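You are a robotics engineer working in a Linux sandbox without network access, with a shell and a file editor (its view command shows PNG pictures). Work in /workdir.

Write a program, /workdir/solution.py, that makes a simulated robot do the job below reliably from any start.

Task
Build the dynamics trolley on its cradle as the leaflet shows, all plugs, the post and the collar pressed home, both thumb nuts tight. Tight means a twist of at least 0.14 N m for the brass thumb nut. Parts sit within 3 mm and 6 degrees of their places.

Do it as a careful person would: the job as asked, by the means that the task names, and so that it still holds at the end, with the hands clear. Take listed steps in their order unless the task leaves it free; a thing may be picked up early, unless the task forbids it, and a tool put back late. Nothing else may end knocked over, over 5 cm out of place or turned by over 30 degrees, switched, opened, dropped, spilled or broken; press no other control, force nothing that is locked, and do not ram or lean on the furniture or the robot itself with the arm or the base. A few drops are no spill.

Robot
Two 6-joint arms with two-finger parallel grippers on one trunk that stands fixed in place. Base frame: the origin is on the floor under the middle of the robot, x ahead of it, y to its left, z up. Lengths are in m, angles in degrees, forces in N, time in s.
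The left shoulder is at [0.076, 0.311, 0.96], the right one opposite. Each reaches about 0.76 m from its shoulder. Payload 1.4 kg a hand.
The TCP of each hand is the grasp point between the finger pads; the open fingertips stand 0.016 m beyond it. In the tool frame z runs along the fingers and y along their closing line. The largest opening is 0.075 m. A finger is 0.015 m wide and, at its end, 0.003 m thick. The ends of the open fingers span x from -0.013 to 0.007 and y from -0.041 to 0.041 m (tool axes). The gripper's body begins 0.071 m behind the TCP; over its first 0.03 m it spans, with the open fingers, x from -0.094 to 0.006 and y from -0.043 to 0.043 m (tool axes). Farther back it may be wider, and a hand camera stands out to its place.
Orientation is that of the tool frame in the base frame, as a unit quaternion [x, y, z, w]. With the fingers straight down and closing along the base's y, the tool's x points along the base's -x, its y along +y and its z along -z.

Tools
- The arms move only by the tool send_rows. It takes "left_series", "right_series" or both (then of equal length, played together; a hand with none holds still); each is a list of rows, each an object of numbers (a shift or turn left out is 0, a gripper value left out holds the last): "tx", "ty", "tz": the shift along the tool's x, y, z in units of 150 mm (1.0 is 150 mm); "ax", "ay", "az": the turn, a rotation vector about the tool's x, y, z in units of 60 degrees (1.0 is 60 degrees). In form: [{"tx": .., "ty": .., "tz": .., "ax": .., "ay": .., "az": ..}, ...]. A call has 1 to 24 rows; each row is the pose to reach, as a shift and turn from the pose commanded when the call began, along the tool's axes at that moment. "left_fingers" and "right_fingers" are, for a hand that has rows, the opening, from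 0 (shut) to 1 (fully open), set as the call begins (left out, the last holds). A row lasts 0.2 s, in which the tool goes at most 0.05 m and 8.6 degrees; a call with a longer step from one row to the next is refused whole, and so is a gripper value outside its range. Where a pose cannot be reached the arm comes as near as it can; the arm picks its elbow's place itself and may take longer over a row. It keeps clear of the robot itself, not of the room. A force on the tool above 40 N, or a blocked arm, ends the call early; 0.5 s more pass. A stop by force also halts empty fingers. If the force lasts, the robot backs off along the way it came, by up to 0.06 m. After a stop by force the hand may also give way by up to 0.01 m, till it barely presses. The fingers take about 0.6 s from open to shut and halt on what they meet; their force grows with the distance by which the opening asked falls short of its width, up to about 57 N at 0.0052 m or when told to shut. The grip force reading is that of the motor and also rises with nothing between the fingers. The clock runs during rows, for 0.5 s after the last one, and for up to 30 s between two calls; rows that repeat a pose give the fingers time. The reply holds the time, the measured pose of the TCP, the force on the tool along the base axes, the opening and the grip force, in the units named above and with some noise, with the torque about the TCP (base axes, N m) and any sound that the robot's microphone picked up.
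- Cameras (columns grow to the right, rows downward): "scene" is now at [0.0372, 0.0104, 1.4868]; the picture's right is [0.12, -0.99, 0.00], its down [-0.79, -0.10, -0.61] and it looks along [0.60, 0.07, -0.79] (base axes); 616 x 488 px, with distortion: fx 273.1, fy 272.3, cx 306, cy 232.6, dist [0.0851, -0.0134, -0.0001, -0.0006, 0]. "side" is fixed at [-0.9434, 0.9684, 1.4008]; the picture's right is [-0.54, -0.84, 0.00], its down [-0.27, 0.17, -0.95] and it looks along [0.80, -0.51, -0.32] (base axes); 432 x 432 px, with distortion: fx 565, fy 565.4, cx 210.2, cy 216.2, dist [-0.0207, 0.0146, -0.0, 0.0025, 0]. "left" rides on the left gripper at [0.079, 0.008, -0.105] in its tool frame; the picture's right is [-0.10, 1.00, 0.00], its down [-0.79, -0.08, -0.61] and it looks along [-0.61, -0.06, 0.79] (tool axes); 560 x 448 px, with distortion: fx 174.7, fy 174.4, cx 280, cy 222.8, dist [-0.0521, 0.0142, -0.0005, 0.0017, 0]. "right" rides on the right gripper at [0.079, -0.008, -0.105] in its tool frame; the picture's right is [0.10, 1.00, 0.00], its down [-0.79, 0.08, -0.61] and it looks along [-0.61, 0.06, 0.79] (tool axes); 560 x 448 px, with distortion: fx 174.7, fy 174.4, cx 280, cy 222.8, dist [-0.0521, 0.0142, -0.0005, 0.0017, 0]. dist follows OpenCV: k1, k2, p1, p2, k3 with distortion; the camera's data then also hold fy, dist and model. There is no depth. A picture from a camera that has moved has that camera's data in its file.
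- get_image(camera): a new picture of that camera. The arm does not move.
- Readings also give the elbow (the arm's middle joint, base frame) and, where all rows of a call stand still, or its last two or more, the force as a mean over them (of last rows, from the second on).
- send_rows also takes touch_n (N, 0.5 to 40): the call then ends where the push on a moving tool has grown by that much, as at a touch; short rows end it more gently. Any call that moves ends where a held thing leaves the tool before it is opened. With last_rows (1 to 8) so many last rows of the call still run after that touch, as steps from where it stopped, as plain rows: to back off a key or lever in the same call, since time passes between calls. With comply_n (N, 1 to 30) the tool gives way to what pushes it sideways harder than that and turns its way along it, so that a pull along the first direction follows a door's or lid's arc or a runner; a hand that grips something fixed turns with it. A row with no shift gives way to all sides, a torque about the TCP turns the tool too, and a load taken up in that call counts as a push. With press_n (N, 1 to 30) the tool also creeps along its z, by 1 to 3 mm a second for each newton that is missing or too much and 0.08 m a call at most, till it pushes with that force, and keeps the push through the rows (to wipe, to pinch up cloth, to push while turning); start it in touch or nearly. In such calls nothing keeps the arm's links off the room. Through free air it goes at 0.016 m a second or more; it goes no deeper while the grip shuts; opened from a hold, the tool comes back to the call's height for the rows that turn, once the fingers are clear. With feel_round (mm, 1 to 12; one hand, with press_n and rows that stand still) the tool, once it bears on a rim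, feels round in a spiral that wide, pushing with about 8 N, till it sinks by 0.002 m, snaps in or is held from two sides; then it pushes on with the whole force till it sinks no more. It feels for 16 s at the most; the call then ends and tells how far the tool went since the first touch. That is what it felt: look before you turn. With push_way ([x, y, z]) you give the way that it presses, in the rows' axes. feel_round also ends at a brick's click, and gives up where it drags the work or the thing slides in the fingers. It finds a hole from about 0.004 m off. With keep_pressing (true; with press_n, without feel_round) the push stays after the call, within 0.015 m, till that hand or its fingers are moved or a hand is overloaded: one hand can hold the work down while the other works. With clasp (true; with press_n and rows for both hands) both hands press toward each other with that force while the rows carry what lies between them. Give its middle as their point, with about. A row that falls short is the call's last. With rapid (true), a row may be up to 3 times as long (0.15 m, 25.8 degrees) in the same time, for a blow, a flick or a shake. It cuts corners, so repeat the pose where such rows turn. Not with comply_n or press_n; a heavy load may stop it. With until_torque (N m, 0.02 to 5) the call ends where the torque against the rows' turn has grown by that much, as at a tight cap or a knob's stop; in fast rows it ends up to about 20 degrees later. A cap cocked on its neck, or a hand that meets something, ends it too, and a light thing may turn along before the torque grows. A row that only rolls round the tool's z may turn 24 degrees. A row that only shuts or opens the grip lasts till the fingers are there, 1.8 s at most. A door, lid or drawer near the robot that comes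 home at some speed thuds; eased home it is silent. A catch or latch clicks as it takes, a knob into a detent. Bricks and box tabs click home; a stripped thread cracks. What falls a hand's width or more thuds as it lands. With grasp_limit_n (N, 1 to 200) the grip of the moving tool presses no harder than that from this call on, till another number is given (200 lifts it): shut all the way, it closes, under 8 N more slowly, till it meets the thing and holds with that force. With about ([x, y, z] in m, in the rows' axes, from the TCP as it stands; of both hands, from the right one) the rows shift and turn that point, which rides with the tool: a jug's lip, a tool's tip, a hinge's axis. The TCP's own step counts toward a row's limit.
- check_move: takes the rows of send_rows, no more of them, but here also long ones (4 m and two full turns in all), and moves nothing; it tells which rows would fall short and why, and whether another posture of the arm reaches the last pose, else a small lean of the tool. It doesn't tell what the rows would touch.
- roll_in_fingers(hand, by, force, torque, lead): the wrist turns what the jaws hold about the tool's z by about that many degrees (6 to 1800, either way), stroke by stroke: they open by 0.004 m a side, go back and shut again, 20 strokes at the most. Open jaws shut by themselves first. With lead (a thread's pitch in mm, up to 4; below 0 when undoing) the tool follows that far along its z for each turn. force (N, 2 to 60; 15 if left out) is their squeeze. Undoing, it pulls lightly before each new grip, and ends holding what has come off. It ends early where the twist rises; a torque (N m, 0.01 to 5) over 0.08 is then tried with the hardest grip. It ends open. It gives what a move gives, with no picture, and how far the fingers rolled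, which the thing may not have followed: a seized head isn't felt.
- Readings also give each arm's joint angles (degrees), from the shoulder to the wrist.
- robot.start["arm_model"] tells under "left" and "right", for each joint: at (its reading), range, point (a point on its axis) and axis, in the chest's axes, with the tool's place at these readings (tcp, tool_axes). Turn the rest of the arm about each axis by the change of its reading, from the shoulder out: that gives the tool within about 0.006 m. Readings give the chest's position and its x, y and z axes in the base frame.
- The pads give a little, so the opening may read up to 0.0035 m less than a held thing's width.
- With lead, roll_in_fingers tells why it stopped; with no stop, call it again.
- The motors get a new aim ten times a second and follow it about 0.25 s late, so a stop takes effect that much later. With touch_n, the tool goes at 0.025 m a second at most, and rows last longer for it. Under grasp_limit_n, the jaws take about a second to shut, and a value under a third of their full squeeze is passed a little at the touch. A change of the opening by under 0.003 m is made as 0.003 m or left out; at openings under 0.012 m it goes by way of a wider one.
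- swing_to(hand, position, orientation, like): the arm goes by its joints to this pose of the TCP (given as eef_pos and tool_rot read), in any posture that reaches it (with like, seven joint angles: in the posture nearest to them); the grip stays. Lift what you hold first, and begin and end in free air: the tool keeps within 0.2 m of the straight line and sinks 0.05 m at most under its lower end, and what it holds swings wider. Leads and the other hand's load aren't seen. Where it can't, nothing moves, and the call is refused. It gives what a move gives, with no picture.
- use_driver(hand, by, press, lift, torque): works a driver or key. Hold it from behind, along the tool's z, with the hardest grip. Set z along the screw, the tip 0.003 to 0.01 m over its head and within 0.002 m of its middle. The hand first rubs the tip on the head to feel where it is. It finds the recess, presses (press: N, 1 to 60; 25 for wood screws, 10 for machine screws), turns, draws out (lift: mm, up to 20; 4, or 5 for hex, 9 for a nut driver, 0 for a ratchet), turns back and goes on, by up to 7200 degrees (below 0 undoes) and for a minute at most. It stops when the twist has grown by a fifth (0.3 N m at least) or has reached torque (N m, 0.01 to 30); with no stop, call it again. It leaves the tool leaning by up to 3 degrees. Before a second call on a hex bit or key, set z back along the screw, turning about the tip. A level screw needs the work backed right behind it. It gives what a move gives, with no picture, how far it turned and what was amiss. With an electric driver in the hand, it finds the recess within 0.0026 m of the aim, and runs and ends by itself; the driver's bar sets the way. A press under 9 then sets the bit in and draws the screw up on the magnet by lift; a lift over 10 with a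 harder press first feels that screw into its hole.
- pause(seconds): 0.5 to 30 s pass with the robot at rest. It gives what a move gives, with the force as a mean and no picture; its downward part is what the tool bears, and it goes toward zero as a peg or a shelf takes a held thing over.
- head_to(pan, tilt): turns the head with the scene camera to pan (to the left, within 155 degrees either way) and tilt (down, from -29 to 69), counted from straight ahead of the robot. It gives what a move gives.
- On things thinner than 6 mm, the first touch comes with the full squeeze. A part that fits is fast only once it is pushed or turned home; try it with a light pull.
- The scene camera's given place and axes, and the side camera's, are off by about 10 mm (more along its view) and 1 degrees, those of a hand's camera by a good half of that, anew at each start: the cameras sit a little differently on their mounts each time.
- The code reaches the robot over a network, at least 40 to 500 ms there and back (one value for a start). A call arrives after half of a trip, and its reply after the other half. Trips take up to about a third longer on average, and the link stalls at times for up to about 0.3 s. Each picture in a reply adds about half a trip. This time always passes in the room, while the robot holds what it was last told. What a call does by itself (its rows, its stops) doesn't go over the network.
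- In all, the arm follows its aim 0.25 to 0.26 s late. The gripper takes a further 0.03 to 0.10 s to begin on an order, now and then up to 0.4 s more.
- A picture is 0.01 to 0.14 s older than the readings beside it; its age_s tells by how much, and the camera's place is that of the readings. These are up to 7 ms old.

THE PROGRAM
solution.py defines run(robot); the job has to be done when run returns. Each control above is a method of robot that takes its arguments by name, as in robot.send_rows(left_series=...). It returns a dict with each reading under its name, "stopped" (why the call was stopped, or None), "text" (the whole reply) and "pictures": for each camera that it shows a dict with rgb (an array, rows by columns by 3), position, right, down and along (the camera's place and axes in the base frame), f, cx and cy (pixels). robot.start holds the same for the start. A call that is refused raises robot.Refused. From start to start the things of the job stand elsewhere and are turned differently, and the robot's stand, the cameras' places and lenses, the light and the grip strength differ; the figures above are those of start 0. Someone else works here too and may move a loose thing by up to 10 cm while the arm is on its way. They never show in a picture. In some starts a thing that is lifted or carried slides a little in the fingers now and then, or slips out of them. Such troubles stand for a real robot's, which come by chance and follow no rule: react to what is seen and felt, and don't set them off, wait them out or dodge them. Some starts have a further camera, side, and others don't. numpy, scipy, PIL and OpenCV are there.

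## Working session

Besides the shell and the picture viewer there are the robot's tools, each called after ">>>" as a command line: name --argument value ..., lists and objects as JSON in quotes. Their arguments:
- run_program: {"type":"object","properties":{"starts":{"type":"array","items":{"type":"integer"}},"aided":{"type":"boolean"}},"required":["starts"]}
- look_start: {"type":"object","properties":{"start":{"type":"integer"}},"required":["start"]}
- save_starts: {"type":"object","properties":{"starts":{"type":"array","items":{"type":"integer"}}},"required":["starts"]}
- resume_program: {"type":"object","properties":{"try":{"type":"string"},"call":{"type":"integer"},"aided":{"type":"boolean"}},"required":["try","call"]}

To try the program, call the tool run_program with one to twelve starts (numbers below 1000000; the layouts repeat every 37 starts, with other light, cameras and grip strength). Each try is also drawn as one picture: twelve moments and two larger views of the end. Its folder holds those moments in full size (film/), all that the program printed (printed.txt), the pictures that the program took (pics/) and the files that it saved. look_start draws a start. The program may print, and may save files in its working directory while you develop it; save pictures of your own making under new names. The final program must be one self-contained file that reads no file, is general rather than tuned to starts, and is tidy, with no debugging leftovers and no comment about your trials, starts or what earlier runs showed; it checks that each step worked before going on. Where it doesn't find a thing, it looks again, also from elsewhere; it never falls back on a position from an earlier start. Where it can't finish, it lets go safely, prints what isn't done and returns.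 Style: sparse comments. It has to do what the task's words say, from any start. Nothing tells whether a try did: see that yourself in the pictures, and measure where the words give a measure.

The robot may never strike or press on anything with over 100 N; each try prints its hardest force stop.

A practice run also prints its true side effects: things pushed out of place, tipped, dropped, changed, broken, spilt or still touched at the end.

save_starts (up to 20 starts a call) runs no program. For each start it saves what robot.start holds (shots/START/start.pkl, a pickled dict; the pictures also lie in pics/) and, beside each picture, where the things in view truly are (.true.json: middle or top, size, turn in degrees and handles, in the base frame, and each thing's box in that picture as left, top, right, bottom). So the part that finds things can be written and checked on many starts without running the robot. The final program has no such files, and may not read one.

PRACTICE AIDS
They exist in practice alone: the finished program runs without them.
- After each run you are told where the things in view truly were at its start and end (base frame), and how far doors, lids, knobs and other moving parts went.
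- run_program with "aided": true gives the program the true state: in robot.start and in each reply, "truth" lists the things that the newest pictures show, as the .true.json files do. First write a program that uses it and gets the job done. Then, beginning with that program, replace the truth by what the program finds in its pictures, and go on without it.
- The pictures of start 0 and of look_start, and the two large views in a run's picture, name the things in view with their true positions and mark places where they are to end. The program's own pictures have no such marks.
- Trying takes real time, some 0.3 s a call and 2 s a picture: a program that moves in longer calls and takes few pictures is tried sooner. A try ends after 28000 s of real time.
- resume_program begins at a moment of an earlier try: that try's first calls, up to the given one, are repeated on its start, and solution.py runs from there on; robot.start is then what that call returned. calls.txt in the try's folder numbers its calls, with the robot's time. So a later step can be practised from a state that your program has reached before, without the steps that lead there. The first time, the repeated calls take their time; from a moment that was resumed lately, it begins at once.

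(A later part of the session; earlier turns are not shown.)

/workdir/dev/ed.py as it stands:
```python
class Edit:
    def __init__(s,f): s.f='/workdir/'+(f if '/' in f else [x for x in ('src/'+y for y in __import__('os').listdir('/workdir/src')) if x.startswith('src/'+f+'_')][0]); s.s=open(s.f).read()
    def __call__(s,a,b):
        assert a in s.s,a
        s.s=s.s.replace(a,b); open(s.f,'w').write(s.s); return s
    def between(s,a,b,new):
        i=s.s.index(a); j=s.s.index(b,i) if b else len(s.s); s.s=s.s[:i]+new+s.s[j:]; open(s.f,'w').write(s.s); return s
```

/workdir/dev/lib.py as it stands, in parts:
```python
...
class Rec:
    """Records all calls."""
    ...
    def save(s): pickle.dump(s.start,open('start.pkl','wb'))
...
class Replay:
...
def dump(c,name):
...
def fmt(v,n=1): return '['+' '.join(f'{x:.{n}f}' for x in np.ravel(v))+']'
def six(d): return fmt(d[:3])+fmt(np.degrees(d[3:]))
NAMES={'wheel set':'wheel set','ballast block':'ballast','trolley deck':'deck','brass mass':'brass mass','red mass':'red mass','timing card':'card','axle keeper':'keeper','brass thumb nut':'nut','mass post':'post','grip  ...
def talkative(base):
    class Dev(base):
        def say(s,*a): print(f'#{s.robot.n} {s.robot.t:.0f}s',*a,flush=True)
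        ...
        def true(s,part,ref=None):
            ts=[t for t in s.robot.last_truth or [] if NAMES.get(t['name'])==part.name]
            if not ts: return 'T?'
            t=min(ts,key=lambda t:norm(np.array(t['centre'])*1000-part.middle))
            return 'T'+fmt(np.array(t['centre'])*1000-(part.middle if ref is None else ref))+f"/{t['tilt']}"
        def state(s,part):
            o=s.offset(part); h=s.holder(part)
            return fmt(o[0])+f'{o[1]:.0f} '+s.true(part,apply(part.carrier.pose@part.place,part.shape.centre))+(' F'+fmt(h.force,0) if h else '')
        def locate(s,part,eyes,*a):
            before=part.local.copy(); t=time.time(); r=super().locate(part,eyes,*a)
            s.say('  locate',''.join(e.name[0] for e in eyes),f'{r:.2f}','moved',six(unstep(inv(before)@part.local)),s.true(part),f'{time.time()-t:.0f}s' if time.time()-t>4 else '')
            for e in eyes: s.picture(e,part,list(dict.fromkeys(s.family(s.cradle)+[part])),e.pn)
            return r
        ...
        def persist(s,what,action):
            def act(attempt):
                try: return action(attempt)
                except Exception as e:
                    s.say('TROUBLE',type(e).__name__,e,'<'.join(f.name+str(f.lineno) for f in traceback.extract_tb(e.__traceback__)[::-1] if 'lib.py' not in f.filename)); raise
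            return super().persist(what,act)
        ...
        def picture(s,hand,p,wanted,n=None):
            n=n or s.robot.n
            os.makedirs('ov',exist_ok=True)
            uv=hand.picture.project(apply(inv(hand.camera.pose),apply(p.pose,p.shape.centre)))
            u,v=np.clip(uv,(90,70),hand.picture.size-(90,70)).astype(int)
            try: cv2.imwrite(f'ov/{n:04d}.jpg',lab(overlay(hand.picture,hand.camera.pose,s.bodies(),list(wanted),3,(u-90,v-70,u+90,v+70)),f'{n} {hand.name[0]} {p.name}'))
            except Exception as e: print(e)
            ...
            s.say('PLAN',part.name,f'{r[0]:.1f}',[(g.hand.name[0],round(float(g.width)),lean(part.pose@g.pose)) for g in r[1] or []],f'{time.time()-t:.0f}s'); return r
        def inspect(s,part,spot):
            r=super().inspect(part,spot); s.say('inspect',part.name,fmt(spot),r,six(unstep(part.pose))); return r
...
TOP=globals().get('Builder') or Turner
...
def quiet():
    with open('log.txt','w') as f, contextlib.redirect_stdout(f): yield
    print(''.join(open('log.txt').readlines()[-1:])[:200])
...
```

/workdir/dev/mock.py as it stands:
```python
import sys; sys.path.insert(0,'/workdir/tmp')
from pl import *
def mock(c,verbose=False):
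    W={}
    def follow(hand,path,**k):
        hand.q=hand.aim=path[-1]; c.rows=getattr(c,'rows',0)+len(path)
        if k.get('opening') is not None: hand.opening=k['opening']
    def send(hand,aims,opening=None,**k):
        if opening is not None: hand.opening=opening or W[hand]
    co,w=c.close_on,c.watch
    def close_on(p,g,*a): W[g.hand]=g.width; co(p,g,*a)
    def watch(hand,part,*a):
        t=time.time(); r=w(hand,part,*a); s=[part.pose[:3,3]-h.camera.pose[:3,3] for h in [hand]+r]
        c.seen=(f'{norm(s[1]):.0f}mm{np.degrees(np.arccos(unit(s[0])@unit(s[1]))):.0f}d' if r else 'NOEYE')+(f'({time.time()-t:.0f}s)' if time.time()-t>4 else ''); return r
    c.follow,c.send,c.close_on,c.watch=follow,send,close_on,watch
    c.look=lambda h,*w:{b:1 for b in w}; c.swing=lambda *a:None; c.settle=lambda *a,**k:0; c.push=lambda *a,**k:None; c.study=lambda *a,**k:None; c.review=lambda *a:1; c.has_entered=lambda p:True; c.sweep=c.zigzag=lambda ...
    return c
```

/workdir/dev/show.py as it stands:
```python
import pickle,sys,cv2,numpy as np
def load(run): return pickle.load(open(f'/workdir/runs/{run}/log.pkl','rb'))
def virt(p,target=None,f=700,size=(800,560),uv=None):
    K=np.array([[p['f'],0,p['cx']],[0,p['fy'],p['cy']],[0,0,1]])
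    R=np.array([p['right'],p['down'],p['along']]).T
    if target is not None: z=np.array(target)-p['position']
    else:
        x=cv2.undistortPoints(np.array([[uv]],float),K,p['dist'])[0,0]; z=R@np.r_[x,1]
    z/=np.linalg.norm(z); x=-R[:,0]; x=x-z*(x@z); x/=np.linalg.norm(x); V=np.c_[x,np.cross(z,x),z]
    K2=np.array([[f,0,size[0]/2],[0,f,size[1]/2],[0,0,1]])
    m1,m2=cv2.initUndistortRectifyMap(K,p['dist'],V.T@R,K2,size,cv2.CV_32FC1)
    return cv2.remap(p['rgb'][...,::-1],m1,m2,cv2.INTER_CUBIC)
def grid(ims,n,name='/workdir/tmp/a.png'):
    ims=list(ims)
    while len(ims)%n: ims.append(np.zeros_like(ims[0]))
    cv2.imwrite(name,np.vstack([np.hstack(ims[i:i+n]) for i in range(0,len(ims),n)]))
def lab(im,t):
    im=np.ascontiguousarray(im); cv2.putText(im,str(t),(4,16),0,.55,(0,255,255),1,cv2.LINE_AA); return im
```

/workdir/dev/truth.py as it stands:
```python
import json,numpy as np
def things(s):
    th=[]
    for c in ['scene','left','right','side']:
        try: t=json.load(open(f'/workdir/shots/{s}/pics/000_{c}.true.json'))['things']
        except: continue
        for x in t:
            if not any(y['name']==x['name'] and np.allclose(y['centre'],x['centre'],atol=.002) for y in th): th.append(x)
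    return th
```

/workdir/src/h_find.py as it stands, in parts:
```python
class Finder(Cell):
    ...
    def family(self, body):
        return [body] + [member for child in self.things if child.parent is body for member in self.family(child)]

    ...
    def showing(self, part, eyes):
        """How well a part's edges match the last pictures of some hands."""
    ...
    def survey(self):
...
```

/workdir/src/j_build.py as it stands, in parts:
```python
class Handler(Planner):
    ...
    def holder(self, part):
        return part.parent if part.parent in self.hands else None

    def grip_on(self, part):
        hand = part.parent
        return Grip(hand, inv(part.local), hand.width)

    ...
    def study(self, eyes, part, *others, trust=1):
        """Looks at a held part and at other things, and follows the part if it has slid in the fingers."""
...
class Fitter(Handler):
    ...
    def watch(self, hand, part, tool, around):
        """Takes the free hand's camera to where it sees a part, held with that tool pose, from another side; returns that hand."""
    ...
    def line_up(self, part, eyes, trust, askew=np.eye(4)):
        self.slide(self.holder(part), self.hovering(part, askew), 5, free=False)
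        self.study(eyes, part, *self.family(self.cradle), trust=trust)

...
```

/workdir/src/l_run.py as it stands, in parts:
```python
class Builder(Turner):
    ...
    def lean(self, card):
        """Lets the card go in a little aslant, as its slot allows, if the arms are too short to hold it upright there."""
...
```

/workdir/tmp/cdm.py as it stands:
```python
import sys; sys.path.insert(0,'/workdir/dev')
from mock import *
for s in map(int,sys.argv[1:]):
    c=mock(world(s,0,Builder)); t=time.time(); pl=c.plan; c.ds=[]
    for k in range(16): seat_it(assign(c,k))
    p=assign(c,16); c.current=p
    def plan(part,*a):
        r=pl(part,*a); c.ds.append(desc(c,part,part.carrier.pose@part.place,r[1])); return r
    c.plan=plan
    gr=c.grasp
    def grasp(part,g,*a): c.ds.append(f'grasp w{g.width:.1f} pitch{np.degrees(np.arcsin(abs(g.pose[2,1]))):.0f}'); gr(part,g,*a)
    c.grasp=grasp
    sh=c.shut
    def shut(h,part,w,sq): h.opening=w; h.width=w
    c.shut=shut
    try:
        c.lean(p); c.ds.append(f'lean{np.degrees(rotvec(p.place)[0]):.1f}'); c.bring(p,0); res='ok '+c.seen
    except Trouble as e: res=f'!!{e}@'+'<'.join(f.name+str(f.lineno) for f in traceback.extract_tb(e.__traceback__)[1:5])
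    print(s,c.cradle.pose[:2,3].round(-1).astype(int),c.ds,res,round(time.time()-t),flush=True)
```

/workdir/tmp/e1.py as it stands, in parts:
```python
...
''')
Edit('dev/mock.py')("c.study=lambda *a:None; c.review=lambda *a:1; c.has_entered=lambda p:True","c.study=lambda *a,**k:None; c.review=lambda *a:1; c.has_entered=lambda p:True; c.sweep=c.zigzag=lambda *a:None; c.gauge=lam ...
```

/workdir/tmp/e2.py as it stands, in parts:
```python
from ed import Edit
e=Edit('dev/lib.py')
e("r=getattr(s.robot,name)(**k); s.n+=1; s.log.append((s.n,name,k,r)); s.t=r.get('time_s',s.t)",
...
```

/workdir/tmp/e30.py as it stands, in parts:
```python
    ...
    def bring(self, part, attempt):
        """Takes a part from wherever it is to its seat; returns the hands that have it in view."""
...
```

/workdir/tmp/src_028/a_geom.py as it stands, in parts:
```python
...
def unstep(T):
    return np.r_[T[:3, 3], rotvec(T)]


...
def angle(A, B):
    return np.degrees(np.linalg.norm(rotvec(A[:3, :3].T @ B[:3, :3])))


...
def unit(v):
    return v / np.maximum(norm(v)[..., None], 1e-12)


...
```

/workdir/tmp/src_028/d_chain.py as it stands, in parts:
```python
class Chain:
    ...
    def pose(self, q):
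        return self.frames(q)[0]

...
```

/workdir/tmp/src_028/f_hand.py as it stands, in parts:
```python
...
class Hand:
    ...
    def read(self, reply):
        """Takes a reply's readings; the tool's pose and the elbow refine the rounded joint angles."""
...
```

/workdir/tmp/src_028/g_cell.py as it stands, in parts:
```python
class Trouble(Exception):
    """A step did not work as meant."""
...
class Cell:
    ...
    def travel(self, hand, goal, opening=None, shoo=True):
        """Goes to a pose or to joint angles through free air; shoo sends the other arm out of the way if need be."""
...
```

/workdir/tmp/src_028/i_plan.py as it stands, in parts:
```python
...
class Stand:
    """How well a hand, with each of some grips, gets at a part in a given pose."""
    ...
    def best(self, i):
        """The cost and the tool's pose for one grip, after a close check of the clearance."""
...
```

```bash
cd /workdir; python3 - <<'EOF'
import re
s=open('dev/mock.py').read()
s=s.replace("c.sweep=c.zigzag=lambda *a:None;","c.sweep=c.zigzag=lambda *a:None; c.locate=lambda *a,**k:1;")
s=s.replace("""if time.time()-t>4 else ''); return r""","""if time.time()-t>4 else '')
        if part.kind.thin: c.seen+=f' face{abs(unit(s[-1])@hand.pose[:3,1]):.2f}'; getattr(c,'ds',[]).append('W'+c.seen)
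        return r""")
open('dev/mock.py','w').write(s)
EOF
cd tmp; export OMP_NUM_THREADS=1; (timeout 560 python3 cdm.py 2 9 11 14 15 16 21 30 33 35 > o1.txt 2>&1 &) ; timeout 560 python3 cdm.py 0 5 6 17 20 26 7 1 29 31 34 4 > o2.txt 2>&1; sleep 20; cat o1.txt o2.txt
```

```text
2 [590  50] ['lean1.5', 'NONE', '0RyLyRyLy70', 'grasp w4.1 pitch15', 'W140mm68d face0.89', '30RyLyRyLy70', 'W130mm93d face0.99', '30LyRyLy70', 'W126mm84d face0.99', '30RyLy70', 'W157mm96d face1.00'] ok 157mm96d face1.00 6
9 [590   0] ['lean0.0', 'NONE', '0RyLyRy70', 'grasp w4.9 pitch20', 'W140mm68d face0.89', '30RyLyRy70', 'W127mm94d face0.99', '30LyRy70', 'W129mm96d face0.97'] ok 129mm96d face0.97 4
11 [590  50] ['lean1.5', 'NONE', '0RyLyRyLy70', 'grasp w4.9 pitch20', 'W140mm68d face0.89', '30RyLyRyLy70', 'W130mm93d face0.99', '30LyRyLy70', 'W126mm84d face0.99', '30RyLy70', 'W157mm96d face1.00'] ok 157mm96d face1.00 5
14 [590  50] ['lean1.5', 'NONE', '10RyLyRyLy70', 'grasp w5.7 pitch25', 'W134mm75d face0.95', '30RyLyRyLy70', 'W130mm93d face0.99', '30LyRyLy70', 'W126mm84d face0.99', '30RyLy70', 'W157mm96d face1.00'] ok 157mm96d face1.00 7
15 [590 -50] ['lean0.0', 'NONE', '0RyLy70', 'grasp w4.9 pitch20', 'W140mm68d face0.89', '30RyLy70', 'W156mm87d face0.99'] ok 156mm87d face0.99 3
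16 [590   0] ['lean0.0', 'NONE', '0RyLyRy70', 'grasp w5.7 pitch25', 'W140mm68d face0.89', '30RyLyRy70', 'W127mm94d face0.99', '30LyRy70', 'W129mm96d face0.97'] ok 129mm96d face0.97 3
21 [590 -50] ['lean0.0', 'NONE', '10RyLyRy70', 'grasp w5.7 pitch25', 'W135mm76d face0.96', '30RyLyRy70', 'W130mm99d face0.99', '30LyRy70', 'W129mm100d face0.97'] ok 129mm100d face0.97 9
30 [590 100] ['lean4.5', 'NONE', '10RyLyRyLy40', 'grasp w4.9 pitch20', 'W140mm69d face0.89', '30RyLyRyLy40', 'W128mm93d face0.98', '30LyRyLy40', 'W128mm80d face0.97', '30RyLy40', 'W158mm84d face1.00'] ok 158mm84d face1.00 8
33 [590 -50] ['lean0.0', 'NONE', '0RyLy70', 'grasp w4.9 pitch20', 'W140mm68d face0.89', '30RyLy70', 'W156mm87d face0.99'] ok 156mm87d face0.99 3
35 [590   0] ['lean0.0', 'NONE', '10RyLy60', 'grasp w4.1 pitch15', 'W134mm75d face0.95', '30RyLy60', 'W156mm88d face1.00'] ok 156mm88d face1.00 2
0 [540 100] ['lean0.0', '30RyLy40', 'grasp w2.0 pitch0', 'W133mm82d face0.98', '15RyLy40', 'W156mm91d face0.99'] ok 156mm91d face0.99 7
5 [ 540 -100] ['lean0.0', 'NONE', '20RyLy60', 'grasp w3.4 pitch10', 'W140mm69d face0.90', '15RyLy60', 'W156mm103d face0.98'] ok 156mm103d face0.98 7
6 [540  50] ['lean0.0', 'NONE', '10RyLyRy70', 'grasp w3.4 pitch10', 'W140mm69d face0.89', '15RyLyRy70', 'W127mm95d face0.99', '15LyRy70', 'W129mm93d face0.98'] ok 129mm93d face0.98 5
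17 [540 100] ['lean0.0', 'NONE', '0RyLyRy70', 'grasp w3.4 pitch10', 'W134mm79d face0.97', '15RyLyRy70', 'W127mm95d face0.99', '15LyRy70', 'W129mm88d face0.97'] ok 129mm88d face0.97 5
20 [540  50] ['lean0.0', 'NONE', '0RyLyRy70', 'grasp w4.1 pitch15', 'W140mm70d face0.89', '15RyLyRy70', 'W127mm95d face0.99', '15LyRy70', 'W129mm93d face0.98'] ok 129mm93d face0.98 6
26 [440   0] ['lean0.0', '30Ry30', 'grasp w2.0 pitch0', 'W129mm111d face0.84'] ok 129mm111d face0.84 1
7 [440  50] ['lean0.0', '40Ry40', 'grasp w2.0 pitch0', 'W127mm101d face0.80'] ok 127mm101d face0.80 1
1 [440 -50] ['lean0.0', '20Ry20', 'grasp w2.0 pitch0', 'W127mm87d face0.85'] ok 127mm87d face0.85 1
29 [540 -50] ['lean0.0', 'NONE', '0RyLyRy50', 'grasp w4.1 pitch15', 'W134mm79d face0.97', '15RyLyRy50', 'W133mm87d face0.94', '15LyRy50', 'W129mm99d face0.96'] ok 129mm99d face0.96 7
31 [540 100] ['lean0.0', 'NONE', '0RyLyRy70', 'grasp w4.9 pitch20', 'W134mm79d face0.97', '15RyLyRy70', 'W127mm95d face0.99', '15LyRy70', 'W129mm87d face0.97'] ok 129mm87d face0.97 5
34 [540 100] ['lean0.0', 'NONE', '0RyLyRy70', 'grasp w3.4 pitch10', 'W134mm79d face0.97', '15RyLyRy70', 'W127mm95d face0.99', '15LyRy70', 'W129mm87d face0.97'] ok 129mm87d face0.97 5
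4 [440 -50] ['lean0.0', '20Ry20', 'grasp w2.0 pitch0', 'W127mm87d face0.85'] ok 127mm87d face0.85 1
```

```bash
cd /workdir; python3 - <<'EOF'
s=open('dev/lib.py').read()
s=s.replace("""        def inspect(s,part,spot):""","""        def rel(s,a,b):
            ts={NAMES.get(t['name']):t for t in s.robot.last_truth or []}
            if a not in ts or b not in ts: return 'R?'
            return 'R'+fmt((np.array(ts[a]['centre'])-ts[b]['centre'])*1000)+f" tilt {ts[a]['tilt']} yaw {ts[a]['yaw']}/{ts[b]['yaw']}"
        def examine(s,card):
            before=card.local.copy(); s.mute=True
            try: super().examine(card)
            finally: s.mute=False
            s.say('EXAMINE moved',six(unstep(inv(before)@card.local)),s.true(card),'tilt',round(np.degrees(np.arccos(card.pose[2,2]))),f'{s.showing(card,s.hands):.2f}')
            for e in s.hands: s.picture(e,card,[card]+s.hands,e.pn)
        def centre(s,card,eyes):
            s.say('CENTRE',s.state(card),s.rel('card','clip')); super().centre(card,eyes); s.say('CENTRED',s.state(card),s.rel('card','clip'))
        def confirm(s,part,*a):
            try: super().confirm(part,*a)
            finally:
                if part.name=='card': s.say('CARD',s.state(part),s.rel('card','clip'))
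        def mind_pins(s,part,views):
            before=part.local.copy(); super().mind_pins(part,views); s.say('  pins',part.name,'flipped' if angle(before,part.local)>90 else 'kept')
        def square_up(s,part):
            before=part.pose; super().square_up(part); s.say('  square',six(unstep(inv(before)@part.pose)))
        def inspect(s,part,spot):""")
s=s.replace("""r=super().locate(part,eyes,*a)
""","""r=super().locate(part,eyes,*a)
            if getattr(s,'mute',0): s.say('    scan',f'{r:.2f}',s.true(part)); return r
""")
open('dev/lib.py','w').write(s)
EOF
cat > solution.py <<'EOF'
import sys; sys.path.insert(0,'/workdir/dev')
from lib import *
Dev=talkative(TOP)
def run(robot):
    r=Rec(robot); c=Dev(r)
    with quiet():
        try:
            c.persist('survey',lambda a:c.survey()); c.say('surveyed')
            card=c.current=[p for p in c.parts if p.name=='card'][0]
            card.carrier,card.place,card.travel=c.chassis,at(-90,0,65+11+15.4),16.4
            c.lean(card)
            def insert(part):
                hand,grip=c.holder(part),c.grip_on(part)
                stand=Stand(c,hand,part,part.carrier.pose@part.place,grip.pose[None],np.array([grip.width]),part.travel+10,1,True)
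                cost,tool=stand.best(0)
                if cost==np.inf: raise Trouble('cannot be set in')
                part.place=inv(part.carrier.pose)@tool@part.local
                c.travel(hand,at(z=part.travel+17)@tool)
                eyes=[hand]+c.watch(hand,part,tool,c.family(c.cradle))
                c.study(eyes,part,*c.family(c.cradle))
                c.line_up(part,eyes,1); c.say('OVER',c.state(part))
                return eyes
            c.insert=insert; c.release=lambda p:None
            c.persist('card',lambda a:c.bring(card,a)); c.say('DONE')
        except Exception: traceback.print_exc(file=sys.stdout); dump(c,f'x{r.n}.pkl')
    r.save()
EOF
```

```text
(no output)
```

>>> run_program --starts '[2,9,14,30,15,6,29,5]' --aided true

```text
start 2: the program ran to its end; ended at 201 s after 104 calls; force stops 0; side effects: tr card is still touched; tr card does not stay where it was left; picture: runs/030_start2/film.png
truly, at the start (base frame, m): wheel set middle [0.524, 0.461, 0.785], turned -93.0 degrees; wheel set middle [0.519, 0.384, 0.785], turned -93.0 degrees; ballast block middle [0.632, 0.439, 0.772], turned -93.0 degrees; trolley deck middle [0.694, 0.375, 0.779], turned -93.0 degrees; brass mass middle [0.499, -0.173, 0.776], turned 176.0 degrees; brass mass middle [0.493, -0.253, 0.776], turned 176.0 degrees; red mass middle [0.488, -0.333, 0.777], turned 176.0 degrees; timing card middle [0.628, -0.262, 0.789], turned -94.0 degrees; axle keeper middle [0.484, 0.305, 0.764], turned -93.0 degrees; brass thumb nut middle [0.424, -0.163, 0.769], turned 176.0 degrees; axle keeper middle [0.544, 0.301, 0.764], turned -93.0 degrees; brass thumb nut middle [0.42, -0.228, 0.769], turned 176.0 degrees; mass post middle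 [0.413, -0.333, 0.778], turned 176.0 degrees; grip collar middle [0.416, -0.283, 0.769], turned 176.0 degrees; card clip middle [0.569, -0.173, 0.773], turned -94.0 degrees; red buffer middle [0.559, -0.332, 0.766], turned -94.0 degrees
truly, at the end (base frame, m): wheel set middle [0.524, 0.461, 0.785], turned -93.0 degrees; wheel set middle [0.519, 0.384, 0.785], turned -93.0 degrees; ballast block middle [0.632, 0.439, 0.772], turned -93.0 degrees; trolley deck middle [0.694, 0.375, 0.779], turned -93.0 degrees; brass mass middle [0.499, -0.173, 0.776], turned 176.0 degrees; brass mass middle [0.493, -0.253, 0.776], turned 176.0 degrees; red mass middle [0.488, -0.333, 0.777], turned 176.0 degrees; timing card middle [0.59, 0.141, 0.882], turned -90.0 degrees; axle keeper middle [0.484, 0.305, 0.764], turned -93.0 degrees; brass thumb nut middle [0.424, -0.164, 0.769], turned 176.0 degrees; axle keeper middle [0.544, 0.301, 0.764], turned -93.0 degrees; brass thumb nut middle [0.42, -0.228, 0.769], turned 176.0 degrees; mass post middle [0.413, -0.333, 0.778], turned 176.0 degrees; grip collar middle [0.416, -0.283, 0.769], turned 176.0 degrees; card clip middle [0.569, -0.173, 0.773], turned -94.0 degrees; red buffer middle [0.559, -0.332, 0.766], turned -94.0 degrees
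#104 200s DONE

start 9: the program ran to its end; ended at 158 s after 76 calls; force stops 0; side effects: tr card is still touched; picture: runs/030_start9/film.png
truly, at the start (base frame, m): wheel set middle [0.448, 0.379, 0.785], turned -91.0 degrees; wheel set middle [0.446, 0.301, 0.785], turned -91.0 degrees; ballast block middle [0.557, 0.36, 0.772], turned -91.0 degrees; trolley deck middle [0.621, 0.299, 0.779], turned -91.0 degrees; brass mass middle [0.504, -0.232, 0.776], turned -173.0 degrees; brass mass middle [0.514, -0.312, 0.776], turned -173.0 degrees; red mass middle [0.525, -0.391, 0.777], turned -173.0 degrees; timing card middle [0.648, -0.294, 0.789], turned -83.0 degrees; axle keeper middle [0.414, 0.221, 0.764], turned -91.0 degrees; brass thumb nut middle [0.429, -0.237, 0.769], turned -173.0 degrees; axle keeper middle [0.431, 0.163, 0.749], turned 175.0 degrees; brass thumb nut middle [0.437, -0.301, 0.769], turned -173.0 degrees; mass post middle [0.451, -0.405, 0.778], turned -173.0 degrees; grip collar middle [0.444, -0.356, 0.769], turned -173.0 degrees; card clip middle [0.573, -0.218, 0.773], turned -83.0 degrees; red buffer middle [0.593, -0.376, 0.766], turned -83.0 degrees
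truly, at the end (base frame, m): wheel set middle [0.448, 0.379, 0.785], turned -91.0 degrees; wheel set middle [0.446, 0.301, 0.785], turned -91.0 degrees; ballast block middle [0.557, 0.36, 0.772], turned -91.0 degrees; trolley deck middle [0.621, 0.299, 0.779], turned -91.0 degrees; brass mass middle [0.468, -0.182, 0.776], turned 167.0 degrees; brass mass middle [0.451, -0.259, 0.776], turned 167.0 degrees; red mass middle [0.434, -0.337, 0.777], turned 167.0 degrees; timing card middle [0.589, 0.089, 0.881], turned 90.0 degrees; axle keeper middle [0.414, 0.221, 0.764], turned -91.0 degrees; brass thumb nut middle [0.396, -0.16, 0.769], turned 167.0 degrees; axle keeper middle [0.431, 0.163, 0.749], turned 175.0 degrees; brass thumb nut middle [0.382, -0.223, 0.769], turned 167.0 degrees; mass post middle [0.359, -0.326, 0.778], turned 163.0 degrees; grip collar middle [0.37, -0.277, 0.769], turned 167.0 degrees; card clip middle [0.538, -0.192, 0.773], turned -103.0 degrees; red buffer middle [0.503, -0.347, 0.766], turned -103.0 degrees
#76 157s DONE

start 14: the program ran to its end; ended at 221 s after 105 calls; force stops 0; side effects: tr card is still touched; picture: runs/030_start14/film.png
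truly, at the start (base frame, m): wheel set middle [0.506, 0.447, 0.785], turned -96.0 degrees; wheel set middle [0.497, 0.369, 0.785], turned -96.0 degrees; ballast block middle [0.614, 0.419, 0.772], turned -96.0 degrees; trolley deck middle [0.672, 0.352, 0.779], turned -96.0 degrees; brass mass middle [0.538, -0.191, 0.776], turned -172.0 degrees; brass mass middle [0.548, -0.27, 0.776], turned -172.0 degrees; red mass middle [0.559, -0.35, 0.777], turned -172.0 degrees; timing card middle [0.682, -0.252, 0.789], turned -82.0 degrees; axle keeper middle [0.459, 0.292, 0.764], turned -96.0 degrees; brass thumb nut middle [0.463, -0.196, 0.769], turned -172.0 degrees; axle keeper middle [0.518, 0.286, 0.764], turned -96.0 degrees; brass thumb nut middle [0.471, -0.261, 0.769], turned -172.0 degrees; mass post middle [0.486, -0.365, 0.778], turned -172.0 degrees; grip collar middle [0.479, -0.315, 0.769], turned -172.0 degrees; card clip middle [0.606, -0.177, 0.773], turned -82.0 degrees; red buffer middle [0.628, -0.335, 0.766], turned -82.0 degrees
truly, at the end (base frame, m): wheel set middle [0.506, 0.447, 0.785], turned -96.0 degrees; wheel set middle [0.497, 0.369, 0.785], turned -96.0 degrees; ballast block middle [0.614, 0.419, 0.772], turned -96.0 degrees; trolley deck middle [0.672, 0.352, 0.779], turned -96.0 degrees; brass mass middle [0.495, -0.144, 0.776], turned 179.0 degrees; brass mass middle [0.494, -0.223, 0.776], turned 178.0 degrees; red mass middle [0.492, -0.304, 0.777], turned 178.0 degrees; timing card middle [0.59, 0.142, 0.885], turned 90.0 degrees; axle keeper middle [0.459, 0.292, 0.764], turned -96.0 degrees; brass thumb nut middle [0.421, -0.138, 0.769], turned 179.0 degrees; axle keeper middle [0.518, 0.286, 0.764], turned -96.0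 degrees; brass thumb nut middle [0.42, -0.202, 0.769], turned 179.0 degrees; mass post middle [0.418, -0.308, 0.778], turned -179.0 degrees; grip collar middle [0.419, -0.257, 0.769], turned 179.0 degrees; card clip middle [0.565, -0.141, 0.773], turned -90.0 degrees; red buffer middle [0.562, -0.3, 0.766], turned -92.0 degrees
#105 220s DONE

start 30: the program ran to its end; ended at 247 s after 131 calls; force stops 0; side effects: tr card is still touched; picture: runs/030_start30/film.png
truly, at the start (base frame, m): wheel set middle [0.491, 0.499, 0.785], turned -91.0 degrees; wheel set middle [0.491, 0.421, 0.785], turned -91.0 degrees; ballast block middle [0.601, 0.483, 0.772], turned -91.0 degrees; trolley deck middle [0.666, 0.422, 0.779], turned -91.0 degrees; brass mass middle [0.493, -0.138, 0.776], turned -171.0 degrees; brass mass middle [0.506, -0.217, 0.776], turned -171.0 degrees; red mass middle [0.519, -0.296, 0.777], turned -171.0 degrees; timing card middle [0.639, -0.195, 0.789], turned -81.0 degrees; axle keeper middle [0.46, 0.341, 0.764], turned -91.0 degrees; brass thumb nut middle [0.418, -0.145, 0.769], turned -171.0 degrees; axle keeper middle [0.473, 0.27, 0.749], turned 29.0 degrees; brass thumb nut middle [0.428, -0.209, 0.769], turned -171.0 degrees; mass post middle [0.445, -0.313, 0.778], turned -171.0 degrees; grip collar middle [0.437, -0.264, 0.769], turned -171.0 degrees; card clip middle [0.561, -0.122, 0.773], turned -81.0 degrees; red buffer middle [0.587, -0.279, 0.766], turned -81.0 degrees
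truly, at the end (base frame, m): wheel set middle [0.491, 0.499, 0.785], turned -91.0 degrees; wheel set middle [0.491, 0.421, 0.785], turned -91.0 degrees; ballast block middle [0.601, 0.483, 0.772], turned -91.0 degrees; trolley deck middle [0.666, 0.422, 0.779], turned -91.0 degrees; brass mass middle [0.457, -0.013, 0.785], turned 143.0 degrees; brass mass middle [0.408, -0.076, 0.781], turned 143.0 degrees; red mass middle [0.359, -0.14, 0.779], turned 143.0 degrees; timing card middle [0.588, 0.195, 0.877], turned -89.0 degrees; axle keeper middle [0.46, 0.341, 0.764], turned -91.0 degrees; brass thumb nut middle [0.395, 0.04, 0.773], turned 143.0 degrees; axle keeper middle [0.473, 0.27, 0.749], turned 29.0 degrees; brass thumb nut middle [0.362, -0.015, 0.77], turned 142.0 degrees; mass post middle [0.297, -0.098, 0.774], turned 135.0 degrees; grip collar middle [0.329, -0.057, 0.768], turned 141.0 degrees; card clip middle [0.516, -0.054, 0.787], turned -130.0 degrees; red buffer middle [0.418, -0.178, 0.772], turned -128.0 degrees
#131 246s DONE

start 15: the program ran to its end; ended at 213 s after 106 calls; force stops 0; side effects: tr card is still touched; tr card does not stay where it was left; picture: runs/030_start15/film.png
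truly, at the start (base frame, m): wheel set middle [0.435, 0.35, 0.785], turned -85.0 degrees; wheel set middle [0.443, 0.273, 0.785], turned -85.0 degrees; ballast block middle [0.546, 0.345, 0.772], turned -85.0 degrees; trolley deck middle [0.617, 0.292, 0.779], turned -85.0 degrees; brass mass middle [0.517, -0.291, 0.776], turned 180.0 degrees; brass mass middle [0.517, -0.371, 0.776], turned 180.0 degrees; red mass middle [0.516, -0.451, 0.777], turned 180.0 degrees; timing card middle [0.652, -0.372, 0.789], turned -90.0 degrees; axle keeper middle [0.412, 0.131, 0.749], turned -5.0 degrees; brass thumb nut middle [0.442, -0.285, 0.769], turned 180.0 degrees; axle keeper middle [0.48, 0.195, 0.764], turned -85.0 degrees; brass thumb nut middle [0.442, -0.35, 0.769], turned 180.0 degrees; mass post middle [0.441, -0.455, 0.778], turned 180.0 degrees; grip collar middle [0.441, -0.405, 0.769], turned 180.0 degrees; card clip middle [0.587, -0.286, 0.773], turned -90.0 degrees; red buffer middle [0.586, -0.446, 0.766], turned -90.0 degrees
truly, at the end (base frame, m): wheel set middle [0.435, 0.35, 0.785], turned -85.0 degrees; wheel set middle [0.443, 0.273, 0.785], turned -85.0 degrees; ballast block middle [0.546, 0.345, 0.772], turned -85.0 degrees; trolley deck middle [0.617, 0.292, 0.779], turned -85.0 degrees; brass mass middle [0.515, -0.29, 0.776], turned -180.0 degrees; brass mass middle [0.515, -0.37, 0.776], turned -180.0 degrees; red mass middle [0.516, -0.45, 0.777], turned -180.0 degrees; timing card middle [0.589, 0.039, 0.881], turned 90.0 degrees; axle keeper middle [0.412, 0.131, 0.749], turned -5.0 degrees; brass thumb nut middle [0.44, -0.285, 0.769], turned -180.0 degrees; axle keeper middle [0.48, 0.195, 0.764], turned -85.0 degrees; brass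 thumb nut middle [0.44, -0.35, 0.769], turned -180.0 degrees; mass post middle [0.441, -0.455, 0.778], turned -180.0 degrees; grip collar middle [0.44, -0.405, 0.769], turned -180.0 degrees; card clip middle [0.585, -0.285, 0.773], turned -90.0 degrees; red buffer middle [0.586, -0.444, 0.766], turned -90.0 degrees
#106 212s DONE

start 6: the program ran to its end; ended at 183 s after 104 calls; force stops 0; side effects: tr card is still touched; picture: runs/030_start6/film.png
truly, at the start (base frame, m): wheel set middle [0.423, 0.441, 0.785], turned -90.0 degrees; wheel set middle [0.423, 0.363, 0.785], turned -90.0 degrees; ballast block middle [0.533, 0.425, 0.772], turned -90.0 degrees; trolley deck middle [0.598, 0.365, 0.779], turned -90.0 degrees; brass mass middle [0.473, -0.185, 0.776], turned 180.0 degrees; brass mass middle [0.473, -0.265, 0.776], turned 180.0 degrees; red mass middle [0.473, -0.345, 0.777], turned 180.0 degrees; timing card middle [0.608, -0.265, 0.789], turned -90.0 degrees; axle keeper middle [0.403, 0.508, 0.749], turned -149.0 degrees; brass thumb nut middle [0.398, -0.18, 0.769], turned 180.0 degrees; axle keeper middle [0.549, 0.221, 0.749], turned -167.0 degrees; brass thumb nut middle [0.398, -0.245, 0.769], turned 180.0 degrees; mass post middle [0.398, -0.35, 0.778], turned 180.0 degrees; grip collar middle [0.398, -0.3, 0.769], turned 180.0 degrees; card clip middle [0.543, -0.18, 0.773], turned -90.0 degrees; red buffer middle [0.543, -0.34, 0.766], turned -90.0 degrees
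truly, at the end (base frame, m): wheel set middle [0.423, 0.441, 0.785], turned -90.0 degrees; wheel set middle [0.423, 0.363, 0.785], turned -90.0 degrees; ballast block middle [0.533, 0.425, 0.772], turned -90.0 degrees; trolley deck middle [0.598, 0.365, 0.779], turned -90.0 degrees; brass mass middle [0.433, -0.17, 0.776], turned -171.0 degrees; brass mass middle [0.446, -0.249, 0.776], turned -171.0 degrees; red mass middle [0.459, -0.328, 0.777], turned -171.0 degrees; timing card middle [0.539, 0.138, 0.88], turned -90.0 degrees; axle keeper middle [0.403, 0.508, 0.749], turned -149.0 degrees; brass thumb nut middle [0.359, -0.177, 0.769], turned -171.0 degrees; axle keeper middle [0.549, 0.221, 0.749], turned -167.0 degrees; brass thumb nut middle [0.369, -0.241, 0.769], turned -171.0 degrees; mass post middle [0.385, -0.345, 0.778], turned -171.0 degrees; grip collar middle [0.377, -0.295, 0.769], turned -171.0 degrees; card clip middle [0.501, -0.153, 0.773], turned -81.0 degrees; red buffer middle [0.527, -0.311, 0.766], turned -81.0 degrees
#104 183s DONE

start 29: the program ran to its end; ended at 208 s after 114 calls; force stops 0; side effects: tr card is still touched; picture: runs/030_start29/film.png
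truly, at the start (base frame, m): wheel set middle [0.384, 0.347, 0.785], turned -87.0 degrees; wheel set middle [0.388, 0.269, 0.785], turned -87.0 degrees; ballast block middle [0.495, 0.337, 0.772], turned -87.0 degrees; trolley deck middle [0.563, 0.28, 0.779], turned -87.0 degrees; brass mass middle [0.49, -0.28, 0.776], turned -176.0 degrees; brass mass middle [0.495, -0.36, 0.776], turned -176.0 degrees; red mass middle [0.5, -0.439, 0.777], turned -176.0 degrees; timing card middle [0.63, -0.351, 0.789], turned -86.0 degrees; axle keeper middle [0.4, 0.117, 0.749], turned -2.0 degrees; brass thumb nut middle [0.415, -0.279, 0.769], turned -176.0 degrees; axle keeper middle [0.422, 0.19, 0.764], turned -87.0 degrees; brass thumb nut middle [0.419, -0.344, 0.769], turned -176.0 degrees; mass post middle [0.426, -0.449, 0.778], turned -176.0 degrees; grip collar middle [0.423, -0.399, 0.769], turned -176.0 degrees; card clip middle [0.56, -0.271, 0.773], turned -86.0 degrees; red buffer middle [0.57, -0.43, 0.766], turned -86.0 degrees
truly, at the end (base frame, m): wheel set middle [0.384, 0.347, 0.785], turned -87.0 degrees; wheel set middle [0.388, 0.269, 0.785], turned -87.0 degrees; ballast block middle [0.495, 0.337, 0.772], turned -87.0 degrees; trolley deck middle [0.563, 0.28, 0.779], turned -87.0 degrees; brass mass middle [0.489, -0.28, 0.776], turned -177.0 degrees; brass mass middle [0.494, -0.36, 0.776], turned -177.0 degrees; red mass middle [0.499, -0.44, 0.777], turned -177.0 degrees; timing card middle [0.539, 0.041, 0.88], turned -90.0 degrees; axle keeper middle [0.4, 0.117, 0.749], turned -2.0 degrees; brass thumb nut middle [0.414, -0.28, 0.769], turned -177.0 degrees; axle keeper middle [0.422, 0.19, 0.764], turned -87.0 degrees; brass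 thumb nut middle [0.418, -0.345, 0.769], turned -177.0 degrees; mass post middle [0.424, -0.449, 0.778], turned -177.0 degrees; grip collar middle [0.421, -0.399, 0.769], turned -177.0 degrees; card clip middle [0.559, -0.271, 0.773], turned -87.0 degrees; red buffer middle [0.568, -0.43, 0.766], turned -87.0 degrees
#114 207s DONE

start 5: the program ran to its end; ended at 102 s after 54 calls; force stops 0; side effects: tr card is still touched; picture: runs/030_start5/film.png
truly, at the start (base frame, m): wheel set middle [0.398, 0.3, 0.785], turned -75.0 degrees; wheel set middle [0.418, 0.225, 0.785], turned -75.0 degrees; ballast block middle [0.508, 0.313, 0.772], turned -75.0 degrees; trolley deck middle [0.586, 0.272, 0.779], turned -75.0 degrees; brass mass middle [0.481, -0.326, 0.776], turned -179.0 degrees; brass mass middle [0.483, -0.406, 0.776], turned -179.0 degrees; red mass middle [0.484, -0.486, 0.777], turned -179.0 degrees; timing card middle [0.617, -0.404, 0.789], turned -89.0 degrees; axle keeper middle [0.41, 0.139, 0.764], turned -75.0 degrees; brass thumb nut middle [0.406, -0.323, 0.769], turned -179.0 degrees; axle keeper middle [0.314, 0.338, 0.749], turned -138.0 degrees; brass thumb nut middle [0.407, -0.388, 0.769], turned -179.0 degrees; mass post middle [0.409, -0.492, 0.778], turned -179.0 degrees; grip collar middle [0.408, -0.442, 0.769], turned -179.0 degrees; card clip middle [0.551, -0.32, 0.773], turned -89.0 degrees; red buffer middle [0.554, -0.479, 0.766], turned -89.0 degrees
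truly, at the end (base frame, m): wheel set middle [0.398, 0.3, 0.785], turned -75.0 degrees; wheel set middle [0.418, 0.225, 0.785], turned -75.0 degrees; ballast block middle [0.508, 0.313, 0.772], turned -75.0 degrees; trolley deck middle [0.586, 0.272, 0.779], turned -75.0 degrees; brass mass middle [0.476, -0.323, 0.776], turned -178.0 degrees; brass mass middle [0.48, -0.403, 0.776], turned -178.0 degrees; red mass middle [0.483, -0.483, 0.777], turned -178.0 degrees; timing card middle [0.538, -0.009, 0.878], turned 91.0 degrees; axle keeper middle [0.41, 0.139, 0.764], turned -75.0 degrees; brass thumb nut middle [0.401, -0.321, 0.769], turned -177.0 degrees; axle keeper middle [0.314, 0.338, 0.749], turned -138.0 degrees; brass thumb nut middle [0.404, -0.386, 0.769], turned -178.0 degrees; mass post middle [0.408, -0.491, 0.778], turned -177.0 degrees; grip collar middle [0.406, -0.441, 0.769], turned -177.0 degrees; card clip middle [0.546, -0.315, 0.773], turned -87.0 degrees; red buffer middle [0.553, -0.474, 0.766], turned -87.0 degrees
#54 102s DONE
```

```bash
cd /workdir; for s in 30 9 6; do echo == $s; grep -v "scan" runs/030_start$s/log.txt | cut -c1-170 | head -42; done
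```

```text
== 30
#8 12s   look l board 0.76
#10 17s   look l cradle 0.69
#13 26s   look r board 0.71
#15 30s   TRUTH axle keeper [12 -74 -15] [0.473, 0.27, 0.749] 29.0 90
#15 30s   look r cradle 0.48
#17 37s surveyed
#17 37s PLAN card inf [] 0s
#17 37s PLAN card 14.4 [('r', 2, 0), ('l', 2, 120), ('r', 2, 90), ('l', 2, 30)] 1s
#19 44s   look r board 0.69 card 0.62
#21 46s   look r board 0.68 card 0.79
#29 56s   settle 1.12 in 4
#31 58s   closed 3.5/5.7 [-0.1 1.3 -2.3][-0.9 0.0 -0.2]
#32 58s   look r board 0.65 card 0.55
#40 77s   TRUTH brass mass [-36 122 10] [0.457, -0.013, 0.785] 143.0 5
#40 77s   TRUTH brass mass [-85 59 6] [0.408, -0.076, 0.781] 143.0 5
#40 77s   TRUTH red mass [-159 152 2] [0.359, -0.14, 0.779] 143.0 5
#40 77s   TRUTH timing card [-2 0 -14] [0.482, -0.043, 0.92] 180.0 14
#40 77s   TRUTH brass thumb nut [-23 182 3] [0.395, 0.04, 0.773] 143.0 5
#40 77s   TRUTH brass thumb nut [-56 127 0] [0.362, -0.015, 0.77] 142.0 5
#40 77s   TRUTH mass post [-149 211 -5] [0.297, -0.098, 0.774] 135.0 5
#40 77s   TRUTH grip collar [-109 203 -2] [0.329, -0.057, 0.768] 141.0 5
#40 77s   TRUTH card clip [-45 65 14] [0.516, -0.054, 0.787] -130.0 5
#40 77s   TRUTH red buffer [-168 97 6] [0.418, -0.178, 0.772] -128.0 5
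#41 77s   TRUTH brass mass [-37 122 10] [0.457, -0.013, 0.785] 143.0 5
#41 77s   TRUTH brass mass [-86 59 6] [0.408, -0.076, 0.781] 143.0 5
#41 77s   TRUTH brass thumb nut [-23 182 3] [0.395, 0.04, 0.773] 143.0 5
#41 77s   TRUTH brass thumb nut [-56 127 0] [0.362, -0.015, 0.77] 142.0 5
#42 77s   TRUTH brass mass [-37 122 10] [0.457, -0.013, 0.785] 143.0 5
#42 77s   TRUTH brass mass [-86 59 6] [0.408, -0.076, 0.781] 143.0 5
#42 77s   TRUTH brass thumb nut [-23 182 3] [0.395, 0.04, 0.773] 143.0 5
#42 77s   TRUTH brass thumb nut [-56 127 0] [0.362, -0.015, 0.77] 142.0 5
#43 77s   TRUTH brass mass [-37 122 10] [0.457, -0.013, 0.785] 143.0 5
#43 77s   TRUTH brass mass [-86 59 6] [0.408, -0.076, 0.781] 143.0 5
#43 77s   TRUTH brass thumb nut [-23 182 3] [0.395, 0.04, 0.773] 143.0 5
#43 77s   TRUTH brass thumb nut [-56 127 0] [0.362, -0.015, 0.77] 142.0 5
#43 77s EXAMINE moved [12.8 -3.8 -10.9][-2.3 -17.5 -2.2] T[-3.9 -0.9 -1.0]/14 tilt 13 0.83
#43 77s PLAN card 14.1 [('r', 2, 30), ('l', 2, 77), ('r', 2, 73), ('l', 2, 17)] 2s
#49 103s   TRUTH brass mass [-35 121 10] [0.457, -0.013, 0.785] 143.0 5
#49 103s   TRUTH brass mass [-84 58 6] [0.408, -0.076, 0.781] 143.0 5
#49 103s   TRUTH brass thumb nut [-22 181 3] [0.395, 0.04, 0.773] 143.0 5
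#49 103s   TRUTH brass thumb nut [-55 126 0] [0.362, -0.015, 0.77] 142.0 5
#50 103s   TRUTH brass mass [-35 121 10] [0.457, -0.013, 0.785] 143.0 5
== 9
#8 15s   look l board 0.59
#10 20s   look l cradle 0.46
#14 32s   look r board 0.73
#16 38s   TRUTH axle keeper [12 -58 -15] [0.431, 0.163, 0.749] 175.0 90
#16 38s   look r cradle 0.58
#18 46s surveyed
#18 46s PLAN card inf [] 0s
#18 46s PLAN card 8.3 [('r', 2, 0), ('l', 2, 70)] 0s
#20 52s   look r board 0.61 card 0.62
#22 55s   look r board 0.63 card 0.62
#32 69s   closed 3.1/4.1 [0.2 4.1 -0.6][-1.0 -0.6 -0.0]
#33 69s   look r board 0.63 card 0.30
#41 91s   TRUTH brass mass [-41 48 0] [0.468, -0.182, 0.776] 167.0 0
#41 91s   TRUTH brass mass [-58 -29 0] [0.451, -0.259, 0.776] 167.0 0
#41 91s   TRUTH red mass [-96 51 1] [0.434, -0.337, 0.777] 167.0 0
#41 91s   TRUTH brass thumb nut [-38 75 1] [0.396, -0.16, 0.769] 167.0 0
#41 91s   TRUTH brass thumb nut [-52 12 1] [0.382, -0.223, 0.769] 167.0 0
#41 91s   TRUTH mass post [-98 77 1] [0.359, -0.326, 0.778] 163.0 0
#41 91s   TRUTH grip collar [-80 77 0] [0.37, -0.277, 0.769] 167.0 0
#41 91s   TRUTH card clip [-40 24 1] [0.538, -0.192, 0.773] -103.0 0
#41 91s   TRUTH red buffer [-96 26 1] [0.503, -0.347, 0.766] -103.0 0
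#42 91s   TRUTH brass mass [-40 49 1] [0.468, -0.182, 0.776] 167.0 0
#42 91s   TRUTH brass mass [-57 -28 1] [0.451, -0.259, 0.776] 167.0 0
#42 91s   TRUTH brass thumb nut [-37 76 1] [0.396, -0.16, 0.769] 167.0 0
#42 91s   TRUTH brass thumb nut [-51 13 1] [0.382, -0.223, 0.769] 167.0 0
#43 91s   TRUTH brass mass [-40 49 0] [0.468, -0.182, 0.776] 167.0 0
#43 91s   TRUTH brass mass [-57 -28 0] [0.451, -0.259, 0.776] 167.0 0
#43 91s   TRUTH brass thumb nut [-37 76 1] [0.396, -0.16, 0.769] 167.0 0
#43 91s   TRUTH brass thumb nut [-51 13 1] [0.382, -0.223, 0.769] 167.0 0
#44 91s   TRUTH brass mass [-40 49 0] [0.468, -0.182, 0.776] 167.0 0
#44 91s   TRUTH brass mass [-57 -28 0] [0.451, -0.259, 0.776] 167.0 0
#44 91s   TRUTH brass thumb nut [-37 76 1] [0.396, -0.16, 0.769] 167.0 0
#44 91s   TRUTH brass thumb nut [-51 13 1] [0.382, -0.223, 0.769] 167.0 0
#44 91s EXAMINE moved [-11.0 -4.7 -7.3][-1.4 12.5 -0.8] T[-2.3 -0.7 -0.7]/43 tilt 43 0.77
#44 91s PLAN card 8.6 [('r', 2, 31), ('l', 2, 113)] 0s
#50 118s   TRUTH brass mass [-39 48 0] [0.468, -0.182, 0.776] 167.0 0
#50 118s   TRUTH brass mass [-56 -29 0] [0.451, -0.259, 0.776] 167.0 0
#50 118s   TRUTH brass thumb nut [-36 75 1] [0.396, -0.16, 0.769] 167.0 0
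#50 118s   TRUTH brass thumb nut [-50 12 1] [0.382, -0.223, 0.769] 167.0 0
#51 118s   TRUTH brass mass [-39 48 0] [0.468, -0.182, 0.776] 167.0 0
#51 118s   TRUTH brass mass [-56 -29 0] [0.451, -0.259, 0.776] 167.0 0
#51 118s   TRUTH brass thumb nut [-37 75 1] [0.396, -0.16, 0.769] 167.0 0
== 6
#8 12s   look l board 0.68
#10 16s   look l cradle 0.48
#13 25s   look r board 0.76
#15 29s   TRUTH axle keeper [8 225 -15] [0.403, 0.508, 0.749] -149.0 90
#15 29s   TRUTH axle keeper [94 -62 -15] [0.549, 0.221, 0.749] -167.0 90
#15 29s   look r cradle 0.61
#17 36s surveyed
#17 36s PLAN card inf [] 0s
#17 36s PLAN card 10.3 [('r', 2, 10), ('l', 2, 150), ('r', 2, 70)] 1s
#19 43s   look r board 0.74 card 0.61
#21 45s   look r board 0.74 card 0.66
#24 48s   settle 1.46 in 3
#29 54s   settle 1.79 in 4
#31 56s   closed 2.3/3.4 [-1.1 -3.1 1.8][-0.2 -0.1 0.1]
#32 56s   look r board 0.73 card 0.29
#39 72s   TRUTH brass mass [-42 15 1] [0.433, -0.17, 0.776] -171.0 0
#39 72s   TRUTH brass mass [-29 15 2] [0.446, -0.249, 0.776] -171.0 0
#39 72s   TRUTH red mass [-16 15 0] [0.459, -0.328, 0.777] -171.0 0
#39 72s   TRUTH timing card [-10 -1 -8] [0.426, -0.04, 0.926] 0.0 14
#39 72s   TRUTH brass thumb nut [-41 2 1] [0.359, -0.177, 0.769] -171.0 0
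#39 72s   TRUTH brass thumb nut [-31 3 1] [0.369, -0.241, 0.769] -171.0 0
#39 72s   TRUTH mass post [-15 4 1] [0.385, -0.345, 0.778] -171.0 0
#39 72s   TRUTH grip collar [-24 4 1] [0.377, -0.295, 0.769] -171.0 0
#39 72s   TRUTH card clip [-44 26 1] [0.501, -0.153, 0.773] -81.0 0
#39 72s   TRUTH red buffer [-18 27 1] [0.527, -0.311, 0.766] -81.0 0
#40 72s   TRUTH brass mass [-42 18 2] [0.433, -0.17, 0.776] -171.0 0
#40 72s   TRUTH brass mass [-28 18 2] [0.446, -0.249, 0.776] -171.0 0
#40 72s   TRUTH brass thumb nut [-41 5 1] [0.359, -0.177, 0.769] -171.0 0
#40 72s   TRUTH brass thumb nut [-31 6 1] [0.369, -0.241, 0.769] -171.0 0
#41 72s   TRUTH brass mass [-42 19 2] [0.433, -0.17, 0.776] -171.0 0
#41 72s   TRUTH brass mass [-28 19 2] [0.446, -0.249, 0.776] -171.0 0
#41 72s   TRUTH timing card [-8 6 -2] [0.426, -0.04, 0.926] 0.0 14
#41 72s   TRUTH brass thumb nut [-41 6 1] [0.359, -0.177, 0.769] -171.0 0
#41 72s   TRUTH brass thumb nut [-31 6 1] [0.369, -0.241, 0.769] -171.0 0
#42 72s   TRUTH brass mass [-42 19 2] [0.433, -0.17, 0.776] -171.0 0
#42 72s   TRUTH brass mass [-28 19 2] [0.446, -0.249, 0.776] -171.0 0
#42 72s   TRUTH brass thumb nut [-41 6 1] [0.359, -0.177, 0.769] -171.0 0
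#42 72s   TRUTH brass thumb nut [-31 6 1] [0.369, -0.241, 0.769] -171.0 0
#42 72s EXAMINE moved [-9.6 -3.2 -4.3][-0.6 10.6 1.3] T[-7.9 5.6 -2.1]/14 tilt 14 0.82
#42 72s PLAN card 10.3 [('r', 2, 15), ('l', 2, 136), ('r', 2, 56)] 1s
#48 99s   TRUTH brass mass [-41 18 2] [0.433, -0.17, 0.776] -171.0 0
#48 99s   TRUTH brass mass [-28 18 2] [0.446, -0.249, 0.776] -171.0 0
```

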